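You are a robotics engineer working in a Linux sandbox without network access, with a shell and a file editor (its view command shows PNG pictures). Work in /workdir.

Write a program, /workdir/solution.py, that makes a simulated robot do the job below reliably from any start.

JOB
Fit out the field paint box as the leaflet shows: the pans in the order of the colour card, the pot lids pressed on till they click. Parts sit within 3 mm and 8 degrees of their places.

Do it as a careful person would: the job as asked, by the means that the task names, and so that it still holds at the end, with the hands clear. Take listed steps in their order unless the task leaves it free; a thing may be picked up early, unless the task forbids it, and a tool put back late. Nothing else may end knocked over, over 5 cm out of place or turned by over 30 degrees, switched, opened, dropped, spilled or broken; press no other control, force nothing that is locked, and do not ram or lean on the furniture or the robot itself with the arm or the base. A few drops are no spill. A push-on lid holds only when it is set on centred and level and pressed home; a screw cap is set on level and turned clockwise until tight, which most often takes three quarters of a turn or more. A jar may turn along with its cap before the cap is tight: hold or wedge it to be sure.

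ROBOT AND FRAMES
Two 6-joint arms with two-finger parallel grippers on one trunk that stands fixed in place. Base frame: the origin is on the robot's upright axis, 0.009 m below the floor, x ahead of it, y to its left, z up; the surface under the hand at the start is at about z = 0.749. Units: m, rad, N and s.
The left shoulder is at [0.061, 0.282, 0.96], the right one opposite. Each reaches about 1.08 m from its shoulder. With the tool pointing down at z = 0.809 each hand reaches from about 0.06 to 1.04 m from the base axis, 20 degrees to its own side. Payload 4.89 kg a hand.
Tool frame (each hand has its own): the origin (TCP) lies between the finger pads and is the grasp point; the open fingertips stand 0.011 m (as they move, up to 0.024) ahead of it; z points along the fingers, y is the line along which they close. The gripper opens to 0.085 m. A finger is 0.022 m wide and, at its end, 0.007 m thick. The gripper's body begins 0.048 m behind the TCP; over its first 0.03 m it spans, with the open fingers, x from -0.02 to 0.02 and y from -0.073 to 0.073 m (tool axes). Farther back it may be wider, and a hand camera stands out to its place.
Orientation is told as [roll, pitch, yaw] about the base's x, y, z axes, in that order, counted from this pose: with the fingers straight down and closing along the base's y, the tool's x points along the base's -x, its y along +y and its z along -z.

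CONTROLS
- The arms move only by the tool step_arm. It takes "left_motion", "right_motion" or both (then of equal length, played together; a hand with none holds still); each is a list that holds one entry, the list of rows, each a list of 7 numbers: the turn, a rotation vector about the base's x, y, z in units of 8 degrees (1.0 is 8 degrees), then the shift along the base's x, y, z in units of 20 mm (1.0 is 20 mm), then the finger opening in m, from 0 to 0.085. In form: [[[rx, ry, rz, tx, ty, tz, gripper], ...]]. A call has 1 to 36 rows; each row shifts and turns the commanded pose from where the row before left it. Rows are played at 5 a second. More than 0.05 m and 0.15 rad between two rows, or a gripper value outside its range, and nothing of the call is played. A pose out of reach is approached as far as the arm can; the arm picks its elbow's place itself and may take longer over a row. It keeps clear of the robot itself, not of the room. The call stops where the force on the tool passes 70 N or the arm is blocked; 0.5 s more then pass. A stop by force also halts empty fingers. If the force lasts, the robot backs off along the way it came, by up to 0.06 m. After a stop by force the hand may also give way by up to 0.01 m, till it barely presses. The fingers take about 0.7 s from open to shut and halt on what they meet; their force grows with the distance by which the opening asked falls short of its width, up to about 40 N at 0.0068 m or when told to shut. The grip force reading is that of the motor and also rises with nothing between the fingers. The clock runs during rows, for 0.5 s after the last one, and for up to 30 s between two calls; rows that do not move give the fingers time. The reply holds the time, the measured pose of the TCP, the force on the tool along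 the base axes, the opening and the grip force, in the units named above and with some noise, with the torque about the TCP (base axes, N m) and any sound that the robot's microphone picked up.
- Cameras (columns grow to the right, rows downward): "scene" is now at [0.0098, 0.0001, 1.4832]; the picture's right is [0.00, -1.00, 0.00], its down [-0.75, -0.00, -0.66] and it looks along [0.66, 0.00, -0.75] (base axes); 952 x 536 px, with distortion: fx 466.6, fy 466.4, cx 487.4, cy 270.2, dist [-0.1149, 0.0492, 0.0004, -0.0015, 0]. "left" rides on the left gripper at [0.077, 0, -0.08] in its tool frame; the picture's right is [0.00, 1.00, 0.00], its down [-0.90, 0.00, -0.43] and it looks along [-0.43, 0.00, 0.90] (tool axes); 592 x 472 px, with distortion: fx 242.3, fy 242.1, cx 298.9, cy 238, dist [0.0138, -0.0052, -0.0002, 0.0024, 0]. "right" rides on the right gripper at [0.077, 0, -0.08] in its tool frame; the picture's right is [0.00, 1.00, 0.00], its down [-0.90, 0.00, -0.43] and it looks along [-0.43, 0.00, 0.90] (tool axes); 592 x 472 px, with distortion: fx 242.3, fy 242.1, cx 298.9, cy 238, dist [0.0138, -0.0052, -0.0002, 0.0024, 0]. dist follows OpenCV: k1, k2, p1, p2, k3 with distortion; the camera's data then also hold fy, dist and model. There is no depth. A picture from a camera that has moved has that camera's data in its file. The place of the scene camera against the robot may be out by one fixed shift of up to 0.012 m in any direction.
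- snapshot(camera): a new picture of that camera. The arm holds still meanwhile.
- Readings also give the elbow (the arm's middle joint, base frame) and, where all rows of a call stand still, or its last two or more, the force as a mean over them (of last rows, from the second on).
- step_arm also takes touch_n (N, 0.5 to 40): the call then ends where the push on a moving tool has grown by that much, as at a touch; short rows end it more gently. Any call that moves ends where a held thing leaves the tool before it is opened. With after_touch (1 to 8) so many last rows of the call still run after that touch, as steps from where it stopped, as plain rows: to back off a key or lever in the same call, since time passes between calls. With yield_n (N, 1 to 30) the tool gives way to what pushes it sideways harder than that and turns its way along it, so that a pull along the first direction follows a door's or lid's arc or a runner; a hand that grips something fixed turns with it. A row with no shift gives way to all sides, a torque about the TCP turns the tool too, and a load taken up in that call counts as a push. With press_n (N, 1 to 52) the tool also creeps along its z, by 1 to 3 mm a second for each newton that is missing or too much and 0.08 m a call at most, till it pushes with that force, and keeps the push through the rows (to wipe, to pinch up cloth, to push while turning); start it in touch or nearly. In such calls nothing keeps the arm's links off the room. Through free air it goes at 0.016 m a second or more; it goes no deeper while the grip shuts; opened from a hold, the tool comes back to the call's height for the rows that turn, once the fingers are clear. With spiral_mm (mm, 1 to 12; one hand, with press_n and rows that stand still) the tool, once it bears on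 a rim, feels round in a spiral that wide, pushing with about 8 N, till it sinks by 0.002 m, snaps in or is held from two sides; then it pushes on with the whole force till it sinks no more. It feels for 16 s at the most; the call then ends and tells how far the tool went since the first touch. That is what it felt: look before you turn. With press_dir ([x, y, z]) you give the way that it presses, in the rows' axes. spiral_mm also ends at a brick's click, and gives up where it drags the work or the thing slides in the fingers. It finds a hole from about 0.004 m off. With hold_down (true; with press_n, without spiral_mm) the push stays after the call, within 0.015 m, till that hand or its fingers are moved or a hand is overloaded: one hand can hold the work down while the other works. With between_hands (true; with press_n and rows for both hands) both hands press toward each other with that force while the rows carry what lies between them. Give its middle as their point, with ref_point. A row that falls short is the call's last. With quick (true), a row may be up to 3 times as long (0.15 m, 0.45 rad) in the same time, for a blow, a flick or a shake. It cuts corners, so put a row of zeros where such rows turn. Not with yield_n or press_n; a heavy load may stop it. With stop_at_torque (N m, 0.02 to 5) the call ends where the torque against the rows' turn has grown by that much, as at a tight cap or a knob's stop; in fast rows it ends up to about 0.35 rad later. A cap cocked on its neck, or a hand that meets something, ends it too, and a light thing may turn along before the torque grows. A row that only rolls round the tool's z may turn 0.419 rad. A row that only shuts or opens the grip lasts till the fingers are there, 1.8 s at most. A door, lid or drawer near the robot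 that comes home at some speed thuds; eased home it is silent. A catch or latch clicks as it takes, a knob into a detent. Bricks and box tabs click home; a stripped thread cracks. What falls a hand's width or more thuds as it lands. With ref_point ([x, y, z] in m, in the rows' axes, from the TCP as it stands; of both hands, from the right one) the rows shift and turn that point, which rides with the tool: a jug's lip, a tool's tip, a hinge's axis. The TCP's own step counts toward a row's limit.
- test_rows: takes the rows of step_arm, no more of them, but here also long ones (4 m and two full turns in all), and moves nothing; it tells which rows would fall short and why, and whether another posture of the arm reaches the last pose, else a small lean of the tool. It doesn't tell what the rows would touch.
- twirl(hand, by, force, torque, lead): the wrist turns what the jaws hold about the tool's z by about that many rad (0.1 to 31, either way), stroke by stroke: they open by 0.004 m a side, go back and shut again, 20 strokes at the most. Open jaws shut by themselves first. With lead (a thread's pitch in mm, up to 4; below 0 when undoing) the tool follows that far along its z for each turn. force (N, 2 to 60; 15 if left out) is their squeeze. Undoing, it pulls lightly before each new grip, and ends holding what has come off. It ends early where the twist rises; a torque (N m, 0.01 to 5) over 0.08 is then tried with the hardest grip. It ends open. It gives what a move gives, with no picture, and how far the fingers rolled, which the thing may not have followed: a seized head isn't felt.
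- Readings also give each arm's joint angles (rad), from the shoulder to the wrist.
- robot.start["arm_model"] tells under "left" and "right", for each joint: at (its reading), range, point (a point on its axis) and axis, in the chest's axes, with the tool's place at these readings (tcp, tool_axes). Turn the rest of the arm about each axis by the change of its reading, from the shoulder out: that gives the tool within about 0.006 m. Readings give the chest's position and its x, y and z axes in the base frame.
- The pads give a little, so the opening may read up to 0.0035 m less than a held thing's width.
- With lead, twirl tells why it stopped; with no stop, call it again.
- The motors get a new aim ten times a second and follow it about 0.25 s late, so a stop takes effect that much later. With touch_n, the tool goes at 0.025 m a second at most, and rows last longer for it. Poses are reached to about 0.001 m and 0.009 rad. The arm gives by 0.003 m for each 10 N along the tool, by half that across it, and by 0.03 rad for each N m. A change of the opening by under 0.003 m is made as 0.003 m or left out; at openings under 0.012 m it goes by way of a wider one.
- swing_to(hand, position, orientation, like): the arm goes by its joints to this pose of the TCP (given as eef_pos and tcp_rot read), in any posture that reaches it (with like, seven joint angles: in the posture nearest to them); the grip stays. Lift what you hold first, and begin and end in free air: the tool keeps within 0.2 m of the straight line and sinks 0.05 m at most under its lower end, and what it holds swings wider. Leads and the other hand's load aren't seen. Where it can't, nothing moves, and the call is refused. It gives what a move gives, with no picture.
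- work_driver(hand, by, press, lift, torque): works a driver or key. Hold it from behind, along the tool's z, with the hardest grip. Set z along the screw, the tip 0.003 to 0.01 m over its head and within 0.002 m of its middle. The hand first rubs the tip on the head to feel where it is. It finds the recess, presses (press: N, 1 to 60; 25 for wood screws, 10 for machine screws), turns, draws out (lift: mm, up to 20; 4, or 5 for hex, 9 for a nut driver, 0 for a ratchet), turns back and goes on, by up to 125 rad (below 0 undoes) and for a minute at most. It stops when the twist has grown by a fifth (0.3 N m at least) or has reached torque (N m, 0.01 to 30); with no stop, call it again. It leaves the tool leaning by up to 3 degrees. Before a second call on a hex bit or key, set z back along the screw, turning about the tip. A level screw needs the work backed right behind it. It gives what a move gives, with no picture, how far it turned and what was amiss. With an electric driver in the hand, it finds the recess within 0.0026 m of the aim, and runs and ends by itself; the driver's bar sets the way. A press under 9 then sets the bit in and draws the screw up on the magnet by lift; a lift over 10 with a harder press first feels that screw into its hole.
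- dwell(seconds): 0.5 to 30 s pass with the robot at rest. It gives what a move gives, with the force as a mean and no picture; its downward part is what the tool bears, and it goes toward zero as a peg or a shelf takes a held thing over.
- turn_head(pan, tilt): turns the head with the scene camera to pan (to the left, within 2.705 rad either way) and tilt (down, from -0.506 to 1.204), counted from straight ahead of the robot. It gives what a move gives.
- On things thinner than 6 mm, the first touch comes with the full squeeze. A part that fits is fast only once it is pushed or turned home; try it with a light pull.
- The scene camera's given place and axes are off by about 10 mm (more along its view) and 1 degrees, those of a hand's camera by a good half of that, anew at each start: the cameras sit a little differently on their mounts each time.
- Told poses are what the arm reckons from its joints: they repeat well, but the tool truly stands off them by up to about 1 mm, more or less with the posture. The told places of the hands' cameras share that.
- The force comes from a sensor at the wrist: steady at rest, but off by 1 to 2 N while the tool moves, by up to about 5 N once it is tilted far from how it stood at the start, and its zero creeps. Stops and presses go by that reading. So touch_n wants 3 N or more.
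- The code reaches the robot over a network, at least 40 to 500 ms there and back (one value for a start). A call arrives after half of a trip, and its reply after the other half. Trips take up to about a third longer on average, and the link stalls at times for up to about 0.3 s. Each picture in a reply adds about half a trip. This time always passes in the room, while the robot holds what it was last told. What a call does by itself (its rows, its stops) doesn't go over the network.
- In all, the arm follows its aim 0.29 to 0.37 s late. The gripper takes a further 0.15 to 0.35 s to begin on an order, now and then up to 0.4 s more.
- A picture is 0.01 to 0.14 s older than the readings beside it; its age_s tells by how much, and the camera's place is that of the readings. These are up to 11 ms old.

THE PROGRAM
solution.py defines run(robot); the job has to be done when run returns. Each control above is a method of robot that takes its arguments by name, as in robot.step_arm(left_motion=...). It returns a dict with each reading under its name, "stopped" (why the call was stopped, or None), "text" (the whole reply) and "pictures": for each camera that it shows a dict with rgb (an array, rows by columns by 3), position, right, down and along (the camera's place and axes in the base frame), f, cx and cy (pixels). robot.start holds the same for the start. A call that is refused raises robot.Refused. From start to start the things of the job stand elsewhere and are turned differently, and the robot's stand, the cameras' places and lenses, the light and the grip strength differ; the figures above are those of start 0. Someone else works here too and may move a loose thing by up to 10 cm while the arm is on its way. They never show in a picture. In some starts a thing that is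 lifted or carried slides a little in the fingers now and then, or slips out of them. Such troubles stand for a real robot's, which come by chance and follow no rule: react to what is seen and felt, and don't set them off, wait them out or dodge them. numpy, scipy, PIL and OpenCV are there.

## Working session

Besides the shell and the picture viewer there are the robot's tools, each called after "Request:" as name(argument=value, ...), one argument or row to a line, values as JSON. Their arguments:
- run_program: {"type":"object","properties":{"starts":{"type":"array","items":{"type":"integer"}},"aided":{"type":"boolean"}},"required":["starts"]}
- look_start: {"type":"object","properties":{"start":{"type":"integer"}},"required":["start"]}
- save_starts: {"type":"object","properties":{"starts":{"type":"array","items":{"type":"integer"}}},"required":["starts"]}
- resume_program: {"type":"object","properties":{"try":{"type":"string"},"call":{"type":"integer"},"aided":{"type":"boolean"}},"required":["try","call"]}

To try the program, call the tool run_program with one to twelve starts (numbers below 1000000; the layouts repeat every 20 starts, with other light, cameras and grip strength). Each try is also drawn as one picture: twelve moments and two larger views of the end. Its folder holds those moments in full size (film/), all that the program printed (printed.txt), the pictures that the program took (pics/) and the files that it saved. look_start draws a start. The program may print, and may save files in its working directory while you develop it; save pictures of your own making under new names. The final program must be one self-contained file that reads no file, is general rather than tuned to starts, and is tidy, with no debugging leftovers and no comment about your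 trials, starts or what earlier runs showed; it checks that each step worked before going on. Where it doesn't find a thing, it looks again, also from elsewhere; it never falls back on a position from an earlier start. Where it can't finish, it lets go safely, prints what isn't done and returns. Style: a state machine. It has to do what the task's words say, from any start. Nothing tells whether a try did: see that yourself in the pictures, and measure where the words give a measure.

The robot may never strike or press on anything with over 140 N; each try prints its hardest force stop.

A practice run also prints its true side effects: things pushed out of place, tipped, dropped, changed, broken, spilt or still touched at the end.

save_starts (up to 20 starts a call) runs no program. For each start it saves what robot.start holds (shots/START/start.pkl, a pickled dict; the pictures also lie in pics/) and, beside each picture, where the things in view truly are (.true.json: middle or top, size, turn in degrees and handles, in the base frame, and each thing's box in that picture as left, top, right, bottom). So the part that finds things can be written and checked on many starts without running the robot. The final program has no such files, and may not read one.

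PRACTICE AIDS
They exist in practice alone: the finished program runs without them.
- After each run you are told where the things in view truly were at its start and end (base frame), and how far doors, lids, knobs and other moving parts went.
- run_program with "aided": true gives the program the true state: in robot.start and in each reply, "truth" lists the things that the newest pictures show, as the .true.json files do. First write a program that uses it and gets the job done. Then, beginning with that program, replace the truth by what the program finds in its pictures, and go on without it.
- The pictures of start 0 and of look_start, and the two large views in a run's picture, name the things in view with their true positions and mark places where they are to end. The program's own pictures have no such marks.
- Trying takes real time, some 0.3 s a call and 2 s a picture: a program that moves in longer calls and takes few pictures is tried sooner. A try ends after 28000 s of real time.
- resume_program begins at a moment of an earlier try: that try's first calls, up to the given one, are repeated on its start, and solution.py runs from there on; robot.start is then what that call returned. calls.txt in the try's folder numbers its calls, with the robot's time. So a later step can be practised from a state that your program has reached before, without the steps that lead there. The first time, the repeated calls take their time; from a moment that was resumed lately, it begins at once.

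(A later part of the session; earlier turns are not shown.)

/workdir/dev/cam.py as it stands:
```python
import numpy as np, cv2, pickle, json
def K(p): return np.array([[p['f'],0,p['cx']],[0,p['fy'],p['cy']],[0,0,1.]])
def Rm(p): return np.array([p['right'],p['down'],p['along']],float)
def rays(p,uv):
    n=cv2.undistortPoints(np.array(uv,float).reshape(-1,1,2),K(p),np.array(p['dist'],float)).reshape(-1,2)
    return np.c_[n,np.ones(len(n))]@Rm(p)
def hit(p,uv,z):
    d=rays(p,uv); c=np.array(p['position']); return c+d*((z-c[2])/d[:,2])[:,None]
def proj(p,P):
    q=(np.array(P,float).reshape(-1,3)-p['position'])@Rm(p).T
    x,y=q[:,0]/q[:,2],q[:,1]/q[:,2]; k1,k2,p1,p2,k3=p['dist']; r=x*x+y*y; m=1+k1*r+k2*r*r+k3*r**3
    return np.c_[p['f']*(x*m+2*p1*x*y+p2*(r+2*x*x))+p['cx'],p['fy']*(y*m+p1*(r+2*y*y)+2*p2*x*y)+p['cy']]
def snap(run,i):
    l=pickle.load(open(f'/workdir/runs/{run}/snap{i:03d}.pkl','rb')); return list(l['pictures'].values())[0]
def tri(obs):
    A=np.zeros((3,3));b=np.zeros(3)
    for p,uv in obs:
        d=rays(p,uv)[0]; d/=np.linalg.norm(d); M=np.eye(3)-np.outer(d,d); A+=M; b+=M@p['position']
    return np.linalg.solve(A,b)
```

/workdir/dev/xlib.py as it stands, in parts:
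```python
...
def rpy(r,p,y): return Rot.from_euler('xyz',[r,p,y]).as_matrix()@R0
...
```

Request:
run_program(
  starts=[0],
)

```text
start 0: the program ran to its end; ended at 188 s after 149 calls; force stops 0; side effects: none; picture: runs/006_start0/film.png
truly, at the start (base frame, m): pan rail middle [0.842, 0.298, 0.762], turned -33.0 degrees; pan rail middle [0.742, -0.305, 0.762], turned 89.0 degrees; yellow watercolour pan middle [0.469, -0.132, 0.756], turned 154.0 degrees; orange watercolour pan middle [0.457, 0.245, 0.756], turned 105.0 degrees; red watercolour pan middle [0.573, -0.408, 0.762], turned -128.0 degrees; pink watercolour pan middle [0.638, 0.264, 0.765], turned 92.0 degrees; purple watercolour pan middle [0.454, -0.023, 0.756], turned -24.0 degrees; blue watercolour pan middle [0.586, -0.225, 0.765], turned -178.0 degrees; teal watercolour pan middle [0.577, 0.408, 0.765], turned -138.0 degrees; green watercolour pan middle [0.65, -0.283, 0.765], turned 74.0 degrees; beige watercolour pan middle [0.593, 0.222, 0.765], turned -105.0 degrees; brown watercolour pan middle [0.46, -0.255, 0.756], turned -114.0 degrees; grey watercolour pan middle [0.594, -0.293, 0.765], turned -89.0 degrees; black watercolour pan middle [0.553, 0.322, 0.765], turned 29.0 degrees; water pot middle [0.689, 0.326, 0.772], turned -28.0 degrees; water pot middle [0.81, -0.319, 0.772], turned 55.0 degrees
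truly, at the end (base frame, m): pan rail middle [0.842, 0.298, 0.762], turned -33.0 degrees; pan rail middle [0.742, -0.305, 0.762], turned 89.0 degrees; yellow watercolour pan middle [0.469, -0.132, 0.756], turned 154.0 degrees; orange watercolour pan middle [0.457, 0.245, 0.756], turned 105.0 degrees; red watercolour pan middle [0.573, -0.408, 0.762], turned -128.0 degrees; pink watercolour pan middle [0.638, 0.264, 0.765], turned 92.0 degrees; purple watercolour pan middle [0.454, -0.023, 0.756], turned -24.0 degrees; blue watercolour pan middle [0.586, -0.225, 0.765], turned -178.0 degrees; teal watercolour pan middle [0.577, 0.408, 0.765], turned -138.0 degrees; green watercolour pan middle [0.65, -0.283, 0.765], turned 74.0 degrees; beige watercolour pan middle [0.593, 0.222, 0.765], turned -105.0 degrees; brown watercolour pan middle [0.46, -0.255, 0.756], turned -114.0 degrees; grey watercolour pan middle [0.594, -0.293, 0.765], turned -89.0 degrees; black watercolour pan middle [0.553, 0.322, 0.765], turned 29.0 degrees; water pot middle [0.689, 0.326, 0.772], turned -28.0 degrees; water pot middle [0.81, -0.319, 0.772], turned 55.0 degrees
ht [0.6651 0.     0.8547] -> [0.6654, -0.0009, 0.855] [0.011, -0.262, -0.003] F [-1.6, 0.3, 0.4] w 0.0853 0.0 t 136.8 None []
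move right [0.7341 0.     0.8549] -> [0.7338, 0.0003, 0.8547] [-0.005, 0.436, -0.002] F [0.9, 0.8, 1.2] w 0.0853 0.1 t 139.2 None []
move right [0.7712 0.     0.8564] -> [0.7411, 0.0001, 0.8554] [-0.003, 0.498, 0.0] F [1.0, 0.7, 1.2] w 0.0853 0.1 t 141.0 None []
move right [0.6874 0.0126 0.8785] -> [0.6865, 0.0131, 0.8791] [0.002, 0.001, -0.787] F [-0.5, 0.3, -0.2] w 0.0853 0.1 t 143.7 None []
move right [0.7    0.0092 0.8605] -> [0.6995, 0.0088, 0.8599] [-0.003, 0.003, -1.569] F [-0.5, -0.4, 0.6] w 0.0853 0.0 t 146.3 None []
move right [ 0.7    -0.0341  0.8549] -> [0.7003, -0.0344, 0.8554] [0.002, 0.435, -1.569] F [-0.3, 1.2, 0.2] w 0.0853 0.0 t 148.6 None []
move right [0.733  0.     0.9749] -> [0.73, -0.0011, 0.9694] [0.004, 0.427, -0.067] F [0.2, 0.9, 0.2] w 0.0853 0.1 t 152.6 None []
move right [ 0.5  -0.45  1.  ] -> [0.4987, -0.4499, 0.9993] [-0.002, -0.002, 0.0] F [-0.8, 0.5, 0.0] w 0.0853 0.1 t 156.7 None []
move left [0.7    0.0341 0.8549] -> [0.7003, 0.0342, 0.8549] [0.0, 0.433, 1.569] F [0.7, -0.3, 1.0] w 0.0853 0.1 t 160.9 None []
move left [ 0.7    -0.0092  0.8605] -> [0.6997, -0.0085, 0.8606] [0.0, 0.0, 1.569] F [0.0, 0.0, 0.6] w 0.0853 0.1 t 163.0 None []
move left [ 0.6874 -0.0126  0.8785] -> [0.6873, -0.0134, 0.8783] [-0.004, 0.0, 0.791] F [0.0, -0.3, 0.1] w 0.0853 0.1 t 166.3 None []
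move left [0.6651 0.     0.8547] -> [0.6647, -0.0004, 0.8551] [0.004, -0.261, -0.002] F [-0.3, -1.4, -0.2] w 0.0853 0.1 t 168.8 None []
move left [0.7341 0.     0.8549] -> [0.7351, 0.0005, 0.8545] [0.002, 0.438, 0.003] F [0.4, 1.8, 1.8] w 0.0853 0.0 t 171.1 None []
move left [0.7712 0.     0.8564] -> [0.7412, 0.0003, 0.8557] [0.002, 0.499, 0.003] F [0.7, 2.3, 2.1] w 0.0853 0.1 t 172.8 None []
move left [0.6874 0.0126 0.8785] -> [0.6869, 0.0131, 0.8782] [-0.002, 0.002, -0.784] F [0.0, -0.4, 0.1] w 0.0853 0.2 t 175.7 None []
move left [0.7    0.0092 0.8605] -> [0.7004, 0.0087, 0.8607] [-0.002, 0.003, -1.576] F [-0.1, 0.2, 0.7] w 0.0853 0.0 t 178.2 None []
move left [ 0.7    -0.0341  0.8549] -> [0.6997, -0.0338, 0.8543] [0.003, 0.435, -1.571] F [0.0, -0.2, 0.1] w 0.0853 0.1 t 180.3 None []
move left [0.733  0.     0.9749] -> [0.7176, -0.0155, 0.9207] [0.002, 0.428, -0.716] F [0.4, 1.3, 1.2] w 0.0853 0.1 t 183.0 None []
move left [0.5  0.45 1.  ] -> [0.4995, 0.4508, 0.9991] [0.002, 0.0, 0.0] F [0.1, -0.3, 0.2] w 0.0853 0.1 t 187.1 None []
```

```bash
cd /workdir; head -90 runs/006_start0/printed.txt | cut -c1-150
```

```text
move left [0.5  0.45 1.  ] -> [0.4991, 0.4503, 1.0] [-0.004, -0.004, 0.0] F [0.4, -0.2, 0.5] w 0.0853 0.0 t 1.8 None []
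move right [0.62 0.   0.85] -> [0.6201, -0.001, 0.8497] [0.0, 0.005, 1.574] F [-0.4, -0.6, 0.0] w 0.03 0.2 t 5.1 None []
[0, 0, 0] 1 [ 0.1 -1.2 -0.3] [0.    0.003 0.001] 6.2 [0.45, 0.642, 0.0, 1.489, 2.129, 1.574, -1.122] 0.65
[0, 0, 0] 1 [ 0.1 -1.2 -0.3] [0.    0.003 0.001] 7.3 [0.45, 0.642, 0.0, 1.489, 2.129, 1.574, -1.122] 0.4
[0, 0, 0] 1 [ 0.1 -1.2 -0.3] [0.    0.003 0.001] 8.4 [0.45, 0.642, 0.0, 1.489, 2.129, 1.574, -1.122] 0.4
[0.3, 0, 0] 1 [ 0.1 -1.2 -0.3] [0.    0.003 0.001] 9.5 [0.45, 0.642, 0.0, 1.489, 2.129, 1.574, -1.122] 0.4
[0.3, 0, 0] 1 [ 0.8 -1.1 -0.4] [0.    0.003 0.001] 10.6 [0.45, 0.644, 0.0, 1.485, 2.129, 1.574, -1.122] 0.4
[0.3, 0, 0] 1 [ 0.8 -1.1 -0.4] [0.    0.003 0.001] 11.7 [0.45, 0.644, 0.0, 1.485, 2.129, 1.574, -1.122] 0.61
[0.3, 0, 0] 1 [ 0.8 -1.1 -0.4] [0.    0.003 0.001] 12.8 [0.45, 0.644, 0.0, 1.485, 2.129, 1.574, -1.122] 0.38
[0.3, 0, 0] 1 [ 1.9 -1.1 -0.4] [0.    0.003 0.001] 13.9 [0.449, 0.646, 0.0, 1.482, 2.128, 1.574, -1.124] 0.39
[0.3, 0, 0] 1 [ 1.9 -1.1 -0.3] [0.    0.003 0.001] 15.0 [0.449, 0.646, 0.0, 1.484, 2.128, 1.574, -1.124] 0.39
[0.3, 0, 0] 1 [ 1.9 -1.1 -0.3] [0.    0.003 0.001] 16.1 [0.449, 0.646, 0.0, 1.484, 2.128, 1.574, -1.124] 0.4
[-0.3, 0, 0] 1 [ 1.9 -1.1 -0.4] [0.    0.003 0.001] 17.3 [0.449, 0.646, 0.0, 1.484, 2.128, 1.574, -1.124] 0.62
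[-0.3, 0, 0] 1 [ 1.9 -1.1 -0.4] [0.    0.003 0.001] 18.4 [0.449, 0.646, 0.0, 1.484, 2.128, 1.574, -1.124] 0.39
[-0.3, 0, 0] 1 [ 1.9 -1.1 -0.3] [0.    0.003 0.001] 19.5 [0.449, 0.646, 0.0, 1.484, 2.128, 1.574, -1.124] 0.39
[-0.3, 0, 0] 1 [ 0.9 -1.1 -0.3] [0.    0.003 0.001] 20.6 [0.45, 0.644, 0.0, 1.485, 2.129, 1.574, -1.122] 0.4
[-0.3, 0, 0] 1 [ 0.9 -1.1 -0.2] [0.    0.003 0.001] 21.7 [0.45, 0.644, 0.0, 1.485, 2.129, 1.574, -1.122] 0.39
[-0.3, 0, 0] 1 [ 0.9 -1.1 -0.2] [0.    0.003 0.001] 22.8 [0.45, 0.644, 0.0, 1.485, 2.129, 1.574, -1.122] 0.6
[-0.3, 0, 0] 1 [-0.3 -1.2 -0.2] [0.    0.003 0.001] 23.9 [0.45, 0.642, 0.0, 1.489, 2.129, 1.574, -1.122] 0.4
[0, 0.3, 0] 1 [-0.1  0.1 -0.1] [0.    0.003 0.001] 25.0 [0.452, 0.644, 0.0, 1.485, 2.129, 1.574, -1.121] 0.39
[0, 0.3, 0] 1 [-0.1  0.1 -0.2] [0.    0.003 0.001] 26.1 [0.452, 0.644, 0.0, 1.487, 2.129, 1.574, -1.121] 0.4
[0, 0.3, 0] 1 [-0.1  0.1 -0.2] [0.    0.003 0.001] 27.2 [0.452, 0.644, 0.0, 1.487, 2.129, 1.574, -1.121] 0.39
[0, 0.3, 0] 1 [ 0.   1.  -0.4] [0.    0.003 0.001] 28.3 [0.454, 0.646, 0.0, 1.484, 2.128, 1.574, -1.119] 0.6
[0, 0.3, 0] 1 [ 0.   1.  -0.4] [0.    0.003 0.001] 29.4 [0.454, 0.646, 0.0, 1.484, 2.128, 1.574, -1.119] 0.39
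[0, 0.3, 0] 1 [ 0.   1.  -0.4] [0.    0.003 0.001] 30.5 [0.454, 0.646, 0.0, 1.484, 2.128, 1.574, -1.119] 0.39
[0, 0.3, 0] 1 [ 0.   1.  -0.4] [0.    0.003 0.001] 31.7 [0.454, 0.646, 0.0, 1.484, 2.128, 1.574, -1.119] 0.4
[0, -0.3, 0] 1 [ 0.   1.  -0.4] [0.    0.003 0.001] 32.8 [0.454, 0.646, 0.0, 1.484, 2.128, 1.574, -1.119] 0.38
[0, -0.3, 0] 1 [ 0.   1.  -0.4] [0.    0.003 0.001] 33.9 [0.454, 0.646, 0.0, 1.484, 2.128, 1.574, -1.119] 0.6
[0, -0.3, 0] 1 [ 0.   1.  -0.4] [0.    0.003 0.001] 35.0 [0.454, 0.646, 0.0, 1.484, 2.128, 1.574, -1.119] 0.4
[0, -0.3, 0] 1 [-0.1 -0.3 -0.4] [0.    0.003 0.001] 36.1 [0.452, 0.644, 0.0, 1.487, 2.129, 1.574, -1.121] 0.4
[0, -0.3, 0] 1 [ 0.  -0.3 -0.3] [0.    0.003 0.001] 37.2 [0.452, 0.644, 0.0, 1.487, 2.129, 1.574, -1.121] 0.4
[0, -0.3, 0] 1 [ 0.  -0.3 -0.3] [0.    0.003 0.001] 38.3 [0.452, 0.644, 0.0, 1.487, 2.129, 1.574, -1.121] 0.4
[0, -0.3, 0] 1 [ 0.  -0.3 -0.3] [0.    0.003 0.001] 39.4 [0.452, 0.644, 0.0, 1.487, 2.129, 1.574, -1.121] 0.64
[0, 0, 0.3] 1 [ 0.  -0.3 -0.3] [0.    0.003 0.001] 40.5 [0.452, 0.644, 0.0, 1.487, 2.129, 1.574, -1.121] 0.4
[0, 0, 0.3] 1 [ 0.  -0.3 -0.3] [0.    0.003 0.001] 41.6 [0.452, 0.644, 0.0, 1.487, 2.129, 1.574, -1.121] 0.39
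[0, 0, 0.3] 1 [-0.2 -0.9  0.8] [0.    0.003 0.001] 42.7 [0.45, 0.642, 0.0, 1.487, 2.128, 1.574, -1.122] 0.39
[0, 0, 0.3] 1 [-0.2 -0.8  0.7] [0.    0.003 0.001] 43.9 [0.45, 0.642, 0.0, 1.487, 2.128, 1.574, -1.122] 0.39
[0, 0, 0.3] 1 [-0.2 -0.8  0.7] [0.    0.003 0.001] 45.0 [0.45, 0.642, 0.0, 1.487, 2.128, 1.574, -1.122] 0.67
[0, 0, 0.3] 1 [-0.2 -0.7  1.8] [0.    0.003 0.001] 46.1 [0.45, 0.641, 0.0, 1.487, 2.126, 1.574, -1.122] 0.39
[0, 0, 0.3] 1 [-0.2 -0.7  1.7] [0.    0.003 0.001] 47.2 [0.45, 0.641, 0.0, 1.487, 2.126, 1.574, -1.122] 0.4
[0, 0, -0.3] 1 [-0.2 -0.7  1.7] [0.    0.003 0.001] 48.3 [0.45, 0.641, 0.0, 1.487, 2.126, 1.574, -1.122] 0.39
[0, 0, -0.3] 1 [-0.2 -0.7  1.7] [0.    0.003 0.001] 49.4 [0.45, 0.641, 0.0, 1.487, 2.126, 1.574, -1.122] 0.4
[0, 0, -0.3] 1 [ 0.2 -0.6  0.7] [0.    0.003 0.001] 50.5 [0.45, 0.642, 0.0, 1.487, 2.128, 1.574, -1.122] 0.64
[0, 0, -0.3] 1 [ 0.2 -0.6  0.7] [0.    0.003 0.001] 51.6 [0.45, 0.642, 0.0, 1.487, 2.128, 1.574, -1.122] 0.39
[0, 0, -0.3] 1 [ 0.2 -0.6  0.7] [0.    0.003 0.001] 52.7 [0.45, 0.642, 0.0, 1.487, 2.128, 1.574, -1.122] 0.4
[0, 0, -0.3] 1 [-0.2 -0.8 -0.3] [0.    0.003 0.001] 53.9 [0.45, 0.642, 0.0, 1.487, 2.129, 1.574, -1.122] 0.4
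[0, 0, -0.3] 1 [-0.2 -0.8 -0.3] [0.    0.003 0.001] 55.0 [0.45, 0.642, 0.0, 1.487, 2.129, 1.574, -1.122] 0.39
[0, 0, -5] 4 [ -0.2  -0.6 -20.1] [0.    0.003 0.001] 56.7 [0.45, 0.668, 0.0, 1.503, 2.169, 1.574, -1.122] 0.87
[0, 0, -1] 4 [ -0.2  -0.6 -24.1] [0.    0.003 0.001] 58.4 [0.45, 0.674, 0.0, 1.504, 2.178, 1.574, -1.122] 0.6
[0, 0, -1] 4 [  0.   -0.8 -28.6] [0.    0.003 0.001] 60.1 [0.45, 0.681, 0.0, 1.506, 2.185, 1.574, -1.122] 0.61
[0, 0, 7] 4 [-0.2 -0.7 -0.4] [0.    0.003 0.001] 61.8 [0.45, 0.642, 0.0, 1.489, 2.131, 1.574, -1.122] 0.88
[0, 0, -5] 4 [  0.4  -0.8 -20. ] [0.    0.003 0.001] 63.5 [0.45, 0.67, 0.0, 1.499, 2.168, 1.574, -1.122] 0.63
[0, 0, -1] 4 [  0.6  -0.8 -23.9] [0.    0.003 0.001] 65.2 [0.45, 0.675, 0.0, 1.503, 2.176, 1.574, -1.122] 0.6
[0, 0, -1] 4 [  0.   -0.7 -28. ] [0.    0.003 0.001] 66.9 [0.45, 0.679, 0.0, 1.508, 2.185, 1.574, -1.122] 0.88
[0, 0, 7] 4 [-0.1 -0.9 -0.2] [0.    0.003 0.001] 68.7 [0.45, 0.642, 0.0, 1.487, 2.129, 1.574, -1.122] 0.62
[0, 0, -5] 4 [ -0.1  -1.  -20. ] [0.    0.003 0.001] 70.4 [0.45, 0.668, 0.0, 1.503, 2.169, 1.574, -1.122] 0.6
[0, 0, -1] 4 [  0.3  -0.8 -24.3] [0.    0.003 0.001] 72.1 [0.45, 0.674, 0.0, 1.504, 2.178, 1.574, -1.122] 0.84
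[0, 0, -1] 4 [  0.5  -1.  -28.5] [0.    0.003 0.001] 73.8 [0.45, 0.681, 0.0, 1.506, 2.185, 1.574, -1.122] 0.6
[0, 0, 7] 4 [-0.2 -0.9 -0.5] [0.    0.003 0.001] 75.5 [0.45, 0.642, 0.0, 1.489, 2.131, 1.574, -1.122] 0.62
[0, 0, 0, 0.003, 0, 0] 1 [-0.3 -0.9 -0.7] [ 0.    -0.005  0.002] 76.6 [0.449, 0.641, 0.0, 1.494, 2.136, 1.566, -1.124] 0.64
[0, 0, 0, 0.003, 0, 0] 1 [-0.2 -1.  -0.6] [ 0.    -0.005  0.002] 77.7 [0.449, 0.641, 0.0, 1.494, 2.136, 1.566, -1.124] 0.39
[0, 0, 0, 0.003, 0, 0] 1 [-0.2 -1.  -0.6] [ 0.    -0.005  0.002] 78.9 [0.449, 0.641, 0.0, 1.494, 2.136, 1.566, -1.124] 0.43
[0, 0, 0, 0.003, 0, 0] 1 [-0.2 -1.1 -0.6] [ 0.    -0.014  0.002] 80.0 [0.445, 0.639, 0.0, 1.499, 2.143, 1.559, -1.127] 0.4
[0, 0, 0, 0.003, 0, 0] 1 [-0.2 -1.1 -0.6] [ 0.    -0.014  0.002] 81.1 [0.445, 0.639, 0.0, 1.499, 2.143, 1.559, -1.127] 0.39
[0, 0, 0, -0.003, 0, 0] 1 [-0.2 -1.1 -0.6] [ 0.    -0.014  0.002] 82.2 [0.445, 0.639, 0.0, 1.499, 2.143, 1.559, -1.127] 0.63
[0, 0, 0, -0.003, 0, 0] 1 [-0.2 -1.1 -0.6] [ 0.    -0.014  0.002] 83.3 [0.445, 0.639, 0.0, 1.499, 2.143, 1.559, -1.127] 0.39
[0, 0, 0, -0.003, 0, 0] 1 [-0.3 -0.9 -0.6] [ 0.    -0.005  0.001] 84.5 [0.449, 0.641, 0.0, 1.494, 2.136, 1.566, -1.124] 0.44
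[0, 0, 0, -0.003, 0, 0] 1 [-0.2 -1.  -0.6] [ 0.    -0.005  0.001] 85.6 [0.449, 0.641, 0.0, 1.494, 2.136, 1.566, -1.124] 0.39
[0, 0, 0, -0.003, 0, 0] 1 [-0.2 -1.  -0.6] [ 0.    -0.005  0.001] 86.7 [0.449, 0.641, 0.0, 1.494, 2.136, 1.566, -1.124] 0.39
[0, 0, 0, 0, 0.003, 0] 1 [-0.3 -0.9 -0.6] [ 0.    -0.005  0.001] 87.8 [0.449, 0.641, 0.0, 1.494, 2.136, 1.566, -1.124] 0.64
[0, 0, 0, 0, 0.003, 0] 1 [ 0.2 -0.7 -0.4] [0.007 0.002 0.002] 89.0 [0.449, 0.646, 0.0, 1.482, 2.121, 1.569, -1.124] 0.41
[0, 0, 0, 0, 0.003, 0] 1 [ 0.2 -0.7 -0.2] [0.005 0.    0.002] 90.1 [0.449, 0.644, 0.0, 1.484, 2.122, 1.569, -1.124] 0.4
[0, 0, 0, 0, 0.003, 0] 1 [ 0.2 -0.7 -0.3] [0.014 0.    0.001] 91.2 [0.447, 0.648, 0.0, 1.477, 2.11, 1.566, -1.126] 0.42
[0, 0, 0, 0, 0.003, 0] 1 [ 0.3 -0.7 -0.2] [0.014 0.    0.001] 92.4 [0.447, 0.648, 0.0, 1.477, 2.11, 1.566, -1.126] 0.39
[0, 0, 0, 0, -0.003, 0] 1 [ 0.3 -0.7 -0.2] [0.014 0.    0.001] 93.5 [0.447, 0.648, 0.0, 1.477, 2.11, 1.566, -1.126] 0.62
[0, 0, 0, 0, -0.003, 0] 1 [ 0.3 -0.7 -0.2] [0.014 0.    0.001] 94.6 [0.447, 0.648, 0.0, 1.477, 2.11, 1.566, -1.126] 0.39
[0, 0, 0, 0, -0.003, 0] 1 [ 0.2 -0.7 -0.1] [0.005 0.    0.001] 95.7 [0.449, 0.644, 0.0, 1.484, 2.124, 1.569, -1.124] 0.39
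[0, 0, 0, 0, -0.003, 0] 1 [ 0.2 -0.7 -0.2] [0.005 0.    0.001] 96.8 [0.449, 0.644, 0.0, 1.484, 2.122, 1.569, -1.124] 0.4
[0, 0, 0, 0, -0.003, 0] 1 [ 0.2 -0.7 -0.2] [0.005 0.    0.001] 97.9 [0.449, 0.644, 0.0, 1.484, 2.122, 1.569, -1.124] 0.39
[0, 0, 0, 0, 0, 0.003] 1 [ 0.2 -0.7 -0.2] [0.005 0.    0.001] 99.0 [0.449, 0.644, 0.0, 1.484, 2.122, 1.569, -1.124] 0.61
[0, 0, 0, 0, 0, 0.003] 1 [ 0.2 -0.7 -0.2] [0.005 0.    0.001] 100.1 [0.449, 0.644, 0.0, 1.484, 2.122, 1.569, -1.124] 0.39
[0, 0, 0, 0, 0, 0.003] 1 [-0.1 -0.8 -0.3] [0.    0.002 0.009] 101.2 [0.45, 0.642, 0.0, 1.489, 2.131, 1.573, -1.129] 0.39
[0, 0, 0, 0, 0, 0.003] 1 [-0.1 -0.9 -0.4] [0.    0.002 0.009] 102.3 [0.45, 0.642, 0.0, 1.489, 2.131, 1.573, -1.129] 0.4
[0, 0, 0, 0, 0, 0.003] 1 [-0.1 -0.9 -0.3] [0.    0.002 0.017] 103.5 [0.45, 0.642, 0.0, 1.489, 2.131, 1.573, -1.138] 0.39
[0, 0, 0, 0, 0, -0.003] 1 [-0.1 -0.9 -0.3] [0.    0.002 0.017] 104.6 [0.45, 0.642, 0.0, 1.489, 2.131, 1.573, -1.138] 0.63
[0, 0, 0, 0, 0, -0.003] 1 [-0.1 -0.9 -0.3] [0.    0.002 0.008] 105.7 [0.45, 0.642, 0.0, 1.489, 2.131, 1.573, -1.129] 0.39
[0, 0, 0, 0, 0, -0.003] 1 [-0.1 -0.9 -0.3] [0.    0.002 0.008] 106.8 [0.45, 0.642, 0.0, 1.489, 2.131, 1.573, -1.129] 0.39
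[0, 0, 0, 0, 0, -0.003] 1 [-0.1 -0.9 -0.3] [ 0.     0.002 -0.001] 107.9 [0.45, 0.642, 0.0, 1.489, 2.131, 1.573, -1.121] 0.38
[0, 0, 0, 0, 0, -0.003] 1 [-0.1 -0.9 -0.3] [ 0.     0.002 -0.001] 109.0 [0.45, 0.642, 0.0, 1.489, 2.131, 1.573, -1.121] 0.37
{'stopped': None, 'text': "t: 109.0\nleft_eef_pos: [0.4994, 0.4499, 1.0]\nleft_tcp_rot: [0.0, 0.0, 0.0]\nleft_contact_force: [0.6, 0.1, 0.4]\nleft_wri
```

```bash
cd /workdir; cat > dev/x1.py <<'EOF'
def run(robot):
    rng=np.random.default_rng(0)
    h='right'
    p=np.array(robot.start['right_eef_pos']); R=rpy(*robot.start['right_tcp_rot'])
    log=[]
    def go(q,Q,n,tag,**kw):
        nonlocal p,R
        d=q-p; w=Rot.from_matrix(Q@R.T).as_rotvec()
        l=robot.step_arm(right_motion=[[list(w/n/np.radians(8))+list(d/n/0.02)+[0.03]]*n],**kw)
        p,R=q,Q
        log.append((tag,p.copy(),R.copy(),np.array(l['right_eef_pos']),np.array(l['right_tcp_rot']),l['stopped']))
    c=np.array([0.62,0,0.87]); Q=rpy(0,0,np.pi/2+0.1)
    go(c,Q,14,'far')
    for i in range(40): go(c+rng.uniform(-0.008,0.008,3),Q,2,'near')
    for i in range(25): go(c+rng.uniform(-0.008,0.008,3),Q,2,'touch',touch_n=6)
    for i in range(20): go(c+rng.uniform(-0.05,0.05,3),rpy(0,0,np.pi/2+rng.uniform(-.5,.5)),8,'far')
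    for i in range(25): go(c+rng.uniform(-0.008,0.008,3),Q,2,'near2')
    for i in range(20): go(c+rng.uniform(-0.008,0.008,3),Q,2,'yield',yield_n=6)
    pickle.dump(log,open('log.pkl','wb'))
    print(robot.test_rows(right_motion=[[[0,0,-11,0,0,0,0.03],[0,6,0,0,0,0,0.03]]]))
    print(robot.test_rows(right_motion=[[[0,0,-11,0,0,0,0.03],[0,-6,0,0,0,0,0.03]]]))
    print(robot.test_rows(right_motion=[[[0,0,11,0,0,0,0.03],[0,0,11,0,0,0,0.03],[0,0,0,40,0,0,0.03]]]))
EOF
cat dev/xlib.py dev/x1.py > solution.py
```

```text
(no output)
```

Request:
run_program(
  starts=[1],
)

```text
start 1: the program ran to its end; ended at 199 s after 134 calls; force stops 0; side effects: none; picture: runs/007_start1/film.png
truly, at the start (base frame, m): pan rail middle [0.662, 0.306, 0.749], turned 38.0 degrees; pan rail middle [0.706, -0.349, 0.749], turned -98.0 degrees; yellow watercolour pan middle [0.517, -0.272, 0.752], turned -112.0 degrees; orange watercolour pan middle [0.473, 0.317, 0.752], turned -172.0 degrees; red watercolour pan middle [0.36, -0.289, 0.743], turned -71.0 degrees; pink watercolour pan middle [0.471, 0.138, 0.752], turned 159.0 degrees; purple watercolour pan middle [0.4, 0.008, 0.743], turned 119.0 degrees; blue watercolour pan middle [0.445, -0.429, 0.752], turned 77.0 degrees; teal watercolour pan middle [0.56, 0.352, 0.752], turned 95.0 degrees; green watercolour pan middle [0.39, -0.41, 0.75], turned 130.0 degrees; beige watercolour pan middle [0.558, 0.285, 0.752], turned -89.0 degrees; brown watercolour pan middle [0.385, -0.133, 0.743], turned 161.0 degrees; grey watercolour pan middle [0.421, -0.325, 0.752], turned -29.0 degrees; black watercolour pan middle [0.397, 0.077, 0.743], turned -30.0 degrees; water pot middle [0.628, 0.137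, 0.759], turned -102.0 degrees; water pot middle [0.625, -0.452, 0.759], turned 87.0 degrees
truly, at the end (base frame, m): pan rail middle [0.662, 0.306, 0.749], turned 38.0 degrees; pan rail middle [0.706, -0.349, 0.749], turned -98.0 degrees; yellow watercolour pan middle [0.517, -0.272, 0.752], turned -112.0 degrees; orange watercolour pan middle [0.473, 0.317, 0.752], turned -172.0 degrees; red watercolour pan middle [0.36, -0.289, 0.743], turned -71.0 degrees; pink watercolour pan middle [0.471, 0.138, 0.752], turned 159.0 degrees; purple watercolour pan middle [0.4, 0.008, 0.743], turned 119.0 degrees; blue watercolour pan middle [0.445, -0.429, 0.752], turned 77.0 degrees; teal watercolour pan middle [0.56, 0.352, 0.752], turned 95.0 degrees; green watercolour pan middle [0.39, -0.41, 0.75], turned 130.0 degrees; beige watercolour pan middle [0.558, 0.285, 0.752], turned -89.0 degrees; brown watercolour pan middle [0.385, -0.133, 0.743], turned 161.0 degrees; grey watercolour pan middle [0.421, -0.325, 0.752], turned -29.0 degrees; black watercolour pan middle [0.397, 0.077, 0.743], turned -30.0 degrees; water pot middle [0.628, 0.137, 0.759], turned -102.0 degrees; mint eraser middle [0.797, 0.228, 0.753], turned -76.0 degrees
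{'stopped': None, 'text': 'every row is in reach', 'every row is in reach': '', 'pictures': {}}
{'stopped': None, 'text': 'every row is in reach', 'every row is in reach': '', 'pictures': {}}
{'stopped': None, 'text': 'right hand would fall short: row 2, 3 (row 2: joint 6 at its end (1 is at the shoulder); short by 0.001 m and 1.239 rad; no clear posture reaches the last pose from here)', 'right hand would fall short': 'row 2, 3 (row 2: joint 6 at its end (1 is at the shoulder); short by 0.001 m and 1.239 rad; no clear posture reaches the last pose from here)', 'pictures': {}}
```

```bash
cd /workdir; python3 -c "
import pickle,numpy as np
np.set_printoptions(suppress=True,linewidth=150)
L=pickle.load(open('runs/007_start1/log.pkl','rb'))
for tag in ['near','touch','far','near2','yield']:
    C=np.array([l[1] for l in L if l[0]==tag])*1000; M=np.array([l[3] for l in L if l[0]==tag])*1000
    z=np.exp(2j*np.pi*M).mean(0)
    print(tag,'err mean',(M-C).mean(0).round(2),'sd',(M-C).std(0).round(2),'grid conc',abs(z).round(2),'phase',(np.angle(z)/2/np.pi).round(2))
for l in L[:16]: print((l[1]*1000).round(2),(l[3]*1000).round(1),l[4])
"; python3 -c "import matplotlib; print(matplotlib.__version__)"
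```

```text
near err mean [ 0.08 -0.13  0.57] sd [0.3  0.31 0.28] grid conc [0.06 0.17 0.15] phase [-0.32  0.16 -0.02]
touch err mean [ 0.1  -0.81  0.48] sd [0.28 0.32 0.29] grid conc [0.18 0.13 0.16] phase [ 0.03 -0.12  0.49]
far err mean [-0.26 -1.85 -0.44] sd [0.3  1.08 0.68] grid conc [0.22 0.26 0.14] phase [ 0.29 -0.42 -0.5 ]
near2 err mean [ 0.02 -3.36 -1.19] sd [0.27 0.28 0.25] grid conc [0.18 0.15 0.37] phase [-0.48  0.22 -0.04]
yield err mean [ 0.39 -3.04 -1.27] sd [0.32 0.22 0.24] grid conc [0.22 0.31 0.16] phase [ 0.13  0.41 -0.03]
[620.   0. 870.] [620.1   0.6 870.3] [-0.002 -0.002  1.672]
[622.19  -3.68 862.66] [622.3  -3.4 863.5] [-0.002 -0.002  1.672]
[612.26   5.01 876.6 ] [612.7   5.1 877.4] [-0.003 -0.002  1.672]
[621.71   3.67 870.7 ] [622.    3.7 871. ] [-0.002 -0.002  1.672]
[626.96   5.05 862.04] [627.2   5.1 862.4] [-0.002 -0.002  1.672]
[625.72  -7.46 873.67] [625.7  -7.7 873.6] [-0.002 -0.002  1.672]
[614.81   5.81 870.66] [614.5   5.9 871.3] [-0.003 -0.002  1.672]
[616.8   -1.24 862.45] [616.4  -1.  862.9] [-0.002 -0.002  1.672]
[613.99   2.73 872.36] [614.3   3.1 872.8] [-0.003 -0.002  1.672]
[621.85  -1.86 877.96] [621.8  -2.  878.6] [-0.002 -0.002  1.672]
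[627.69   2.97 872.41] [627.    3.3 872.9] [-0.002 -0.002  1.672]
[623.02  -1.78 864.16] [622.8  -1.9 865.1] [-0.002 -0.002  1.672]
[623.54   0.41 866.96] [623.2   0.4 867.2] [-0.002 -0.002  1.672]
[619.77   6.23 876.94] [619.8   6.  878.2] [-0.002 -0.002  1.672]
[617.72   1.14 867.15] [617.6   1.3 868.1] [-0.002 -0.002  1.672]
[621.51  -2.59 868.27] [621.8  -2.5 869.1] [-0.002 -0.002  1.672]Traceback (most recent call last):
  File "<string>", line 1, in <module>
    import matplotlib; print(matplotlib.__version__)
    ^^^^^^^^^^^^^^^^^
ModuleNotFoundError: No module named 'matplotlib'
```

```bash
cd /workdir; python3 -c "
import pickle,numpy as np
np.set_printoptions(suppress=True,linewidth=150)
L=pickle.load(open('runs/007_start1/log.pkl','rb'))
sel=[l for l in L if l[0]!='far']
M=np.array([l[3] for l in sel])*1000
ps=np.arange(0.6,1.6,0.002)
z=[abs(np.exp(2j*np.pi*M[:,2]/p).mean()) for p in ps]; print(ps[np.argmax(z)],max(z))
best=[]
for a in np.arange(0,180,0.5):
    u=M[:,0]*np.cos(np.radians(a))+M[:,1]*np.sin(np.radians(a))
    z=abs(np.exp(2j*np.pi*u[None]/ps[:,None]).mean(1)); best.append((z.max().round(2),a,ps[z.argmax()].round(3)))
print(sorted(best)[::-1][:6])
C=np.array([l[1] for l in L])*1000; M=np.array([l[3] for l in L])*1000
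E=M-C
D=np.diff(M[:66],axis=0)
for k in range(3):
    z=abs(np.exp(2j*np.pi*D[None,:,k]/ps[:,None]).mean(1)); print('step',k,z.max(),ps[z.argmax()])
print(np.c_[E[:44],E[44:88],E[87:131]].round(1))
"
```

```text
1.2140000000000004 0.19121588609231177
[(np.float64(0.28), np.float64(89.5), np.float64(0.796)), (np.float64(0.28), np.float64(89.0), np.float64(0.792)), (np.float64(0.26), np.float64(98.0), np.float64(0.742)), (np.float64(0.26), np.float64(88.5), np.float64(0.79)), (np.float64(0.26), np.float64(79.0), np.float64(0.78)), (np.float64(0.26), np.float64(51.5), np.float64(1.5))]
step 0 0.24450734498472623 0.648
step 1 0.2396753005122373 1.2300000000000004
step 2 0.32291333110420994 0.9800000000000003
[[ 0.1  0.6  0.3  0.5 -0.9  0.6  0.1 -3.4 -1.4]
 [ 0.1  0.3  0.8 -0.1 -1.   0.5 -0.1 -3.4 -1. ]
 [ 0.4  0.1  0.8  0.3 -0.7  0.6  0.5 -2.9 -1.5]
 [ 0.3  0.   0.3 -0.1 -0.7  0.9  0.2 -3.  -1.3]
 [ 0.2  0.   0.4  0.3 -1.3  0.6 -0.4 -3.8 -1.5]
 [-0.  -0.2 -0.1  0.6 -0.7  0.3  0.4 -3.3 -1.4]
 [-0.3  0.1  0.6  0.2 -0.2  0.6  0.  -3.2 -1.1]
 [-0.4  0.2  0.4  0.4 -1.2  0.9 -0.1 -3.3 -0.9]
 [ 0.3  0.4  0.4 -0.4 -0.4  0.5 -0.2 -3.3 -1.3]
 [-0.  -0.1  0.6  0.4 -0.4  0.6 -0.1 -3.1 -1.1]
 [-0.7  0.3  0.5  0.  -0.9  0.4 -0.6 -2.7 -0.8]
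 [-0.2 -0.1  0.9  0.1 -0.8  0.7  0.1 -3.4 -1. ]
 [-0.3 -0.   0.2 -0.1 -0.7  0.6  0.1 -3.4 -1.5]
 [ 0.  -0.2  1.3  0.2 -1.4  0.3  0.2 -3.6 -0.9]
 [-0.1  0.2  1.   0.1 -0.7  0.9 -0.2 -3.3 -1.4]
 [ 0.3  0.1  0.8  0.  -1.   0.2  0.1 -3.7 -1.4]
 [ 0.3  0.1  0.9  0.1 -0.9  0.3 -0.2 -3.3 -1. ]
 [ 0.5 -0.   0.6 -0.6 -1.2  0.5  0.  -3.2 -1.1]
 [-0.   0.1  0.9 -0.2 -1.4 -0.3 -0.3 -3.5 -1.1]
 [ 0.   0.4  0.8  0.1 -0.7  0.4  0.3 -3.5 -1.7]
 [ 0.2  0.   0.2 -0.2 -0.7  0.2  0.2 -3.9 -0.9]
 [ 0.4 -0.2  0.6  0.4 -0.6 -0.2  0.1 -3.8 -1.4]
 [ 0.  -0.4  0.3 -0.6 -0.1 -0.7 -0.1 -3.1 -0.7]
 [ 0.3 -0.6  0.5 -0.4 -0.4  0.   0.5 -3.1 -1. ]
 [-0.2  0.   0.2 -0.  -1.3 -0.1  0.2 -3.1 -1.3]
 [-0.  -0.3  0.7  0.3 -1.   0.2 -0.1 -3.3 -0.7]
 [-0.2 -0.   0.7 -0.3 -1.3  0.8  0.7 -3.3 -1.3]
 [-0.2 -0.1  0.7 -0.6 -1.2 -0.   0.5 -2.9 -1.1]
 [ 0.6 -0.2  0.4 -0.3 -1.4  0.5  0.6 -2.9 -1.3]
 [ 0.6 -0.4  0.4 -1.  -2.3  0.1  0.9 -3.  -1.3]
 [ 0.4 -0.7  0.2 -0.3 -1.6  0.1 -0.1 -3.  -1.6]
 [-0.   0.   1.1 -0.1 -2.2 -0.2  0.6 -3.2 -1.6]
 [ 0.3 -0.5  0.3 -0.5 -1.9 -0.2  0.2 -3.1 -1.5]
 [ 0.4 -0.1  0.5 -0.4 -1.7 -1.1  0.2 -2.9 -1. ]
 [ 0.2 -0.2  0.4 -0.1 -2.3 -0.8  0.2 -3.1 -1.6]
 [ 0.4 -0.6  0.3 -0.2 -2.2 -1.   0.7 -3.  -1.2]
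 [-0.4 -0.4  0.4 -0.6 -2.7 -0.7  0.3 -3.2 -1.2]
 [ 0.1 -0.7  0.5 -0.1 -2.6 -0.8  0.1 -3.1 -1.2]
 [ 0.  -0.6  0.4 -0.5 -3.3 -1.6  0.3 -3.1 -1.3]
 [-0.2 -0.2  0.7  0.1 -3.5 -1.4  0.1 -3.2 -1.3]
 [ 0.2 -0.9  0.8  0.  -3.3 -1.1  0.1 -2.8 -1.6]
 [ 0.2 -0.7  0.8 -0.1 -3.3 -1.5  0.5 -2.7 -1.3]
 [ 0.  -0.1  0.5 -0.3 -3.5 -1.   0.9 -3.4 -1. ]
 [ 0.3 -0.9  0.5  0.1 -3.4 -1.4  0.9 -2.4 -1. ]]
```

```bash
cd /workdir; python3 -c "
import pickle,numpy as np
np.set_printoptions(suppress=True,linewidth=150)
L=pickle.load(open('runs/007_start1/log.pkl','rb'))
C=np.array([l[1] for l in L])*1000; M=np.array([l[3] for l in L])*1000
E=M-C
n=np.array([8 if l[0]=='far' else 2 for l in L])[1:,None]
D=np.diff(C,axis=0)
for dec in (2,3):
    r=np.round(D/n/20,dec)*20*n-D
    print(dec,[np.corrcoef(r[:,k],np.diff(E,axis=0)[:,k])[0,1].round(2) for k in range(3)])
from scipy.ndimage import uniform_filter1d
e=(E-uniform_filter1d(E,9,axis=0))[1:]
print([np.corrcoef(e[:65,k],D[:65,k])[0,1].round(2) for k in range(3)])
for rng in (slice(1,41),slice(41,66),slice(86,131),slice(1,66)):
  for X in (M,C):
    m=X[rng]-X[rng].mean(0)
    g=np.arange(-1.3,1.3,0.015)
    A=[np.exp(2j*np.pi*g[:,None]*m[None,:,k]) for k in range(3)]
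    S=abs(np.einsum('an,bn,cn->abc',*A,optimize=True))/len(m)
    G=np.stack(np.meshgrid(g,g,g,indexing='ij'),-1); S[np.linalg.norm(G,axis=-1)<0.4]=0
    i=np.unravel_index(S.argmax(),S.shape); print(S.max(),G[i])
for l in L[64:90]: 
    from scipy.spatial.transform import Rotation as Rot
    print(l[4],Rot.from_matrix(l[2]@np.diag([-1.,1,-1])).as_euler('xyz').round(3))
"; head -20 runs/007_start1/calls.txt | cut -c1-250
```

```text
2 [np.float64(-0.03), np.float64(-0.06), np.float64(-0.12)]
3 [np.float64(0.21), np.float64(0.12), np.float64(-0.09)]
[np.float64(-0.29), np.float64(-0.27), np.float64(-0.12)]
0.5785373077817704 [-1.165 -0.73   1.085]
0.5929127340473476 [-0.76 -0.07 -0.85]
0.7131515647879442 [ 0.08  -0.31   1.085]
0.7643946594498474 [-0.88   1.025  0.95 ]
0.5644900534388119 [-0.355  0.26   0.725]
0.5163149586226017 [ 0.785 -0.565 -0.595]
0.43712272512003836 [ 0.905 -0.565  0.8  ]
0.45014487444196294 [-0.805 -0.115  0.14 ]
[-0.002 -0.002  1.672] [0.    0.    1.671]
[-0.002 -0.002  1.672] [0.    0.    1.671]
[0.    0.    2.049] [0.    0.    2.049]
[ 0.001 -0.005  1.747] [0.    0.    1.743]
[-0.002 -0.002  2.033] [0.    0.    2.033]
[-0.005 -0.004  1.252] [0.    0.    1.248]
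[-0.002 -0.005  1.163] [0.    0.    1.159]
[ 0.    -0.006  1.986] [0.    0.    1.983]
[ 0.002 -0.004  1.15 ] [0.    0.    1.144]
[-0.005  0.003  1.573] [0.    0.    1.567]
[0.    0.004 1.78 ] [0.    0.    1.782]
[-0.003 -0.004  1.164] [0.    0.    1.164]
[-0.002  0.004  1.559] [0.   0.   1.56]
[0.002 0.001 1.873] [0.    0.    1.872]
[0.    0.002 1.735] [0.    0.    1.726]
[ 0.    -0.003  1.457] [0.    0.    1.453]
[-0.005  0.002  1.559] [0.    0.    1.556]
[0.    0.002 1.785] [0.    0.    1.779]
[0.004 0.    1.866] [0.    0.    1.867]
[-0.005 -0.003  1.615] [0.    0.    1.612]
[-0.004 -0.003  1.817] [0.    0.    1.815]
[0.    0.    1.896] [0.    0.    1.892]
[0.    0.003 1.674] [0.    0.    1.671]
[0.    0.002 1.675] [0.    0.    1.671]
[0.    0.002 1.675] [0.    0.    1.671]
[0.    0.002 1.675] [0.    0.    1.671]
1 3.6 s step_arm
2 4.9 s step_arm
3 6.2 s step_arm
4 7.5 s step_arm
5 8.8 s step_arm
6 10.1 s step_arm
7 11.4 s step_arm
8 12.7 s step_arm
9 13.9 s step_arm
10 15.2 s step_arm
11 16.5 s step_arm
12 17.8 s step_arm
13 19.1 s step_arm
14 20.4 s step_arm
15 21.7 s step_arm
16 23.0 s step_arm
17 24.3 s step_arm
18 25.6 s step_arm
19 26.9 s step_arm
20 28.2 s step_arm
```

```bash
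cd /workdir; python3 -c "
import sys; sys.path.insert(0,'dev')
from cam import *
def L(i): return cv2.resize(snap('006_start0',i)['rgb'][:,:,::-1],None,fx=.75,fy=.75,interpolation=cv2.INTER_AREA)
ids=[0,2,4,7,8,9,10,11,12,17,19,22]
cv2.imwrite('tmp/a.png',np.vstack([np.hstack([L(ids[4*r+c]) for c in range(4)]) for r in range(3)]))
"
```

```text
(no output)
```

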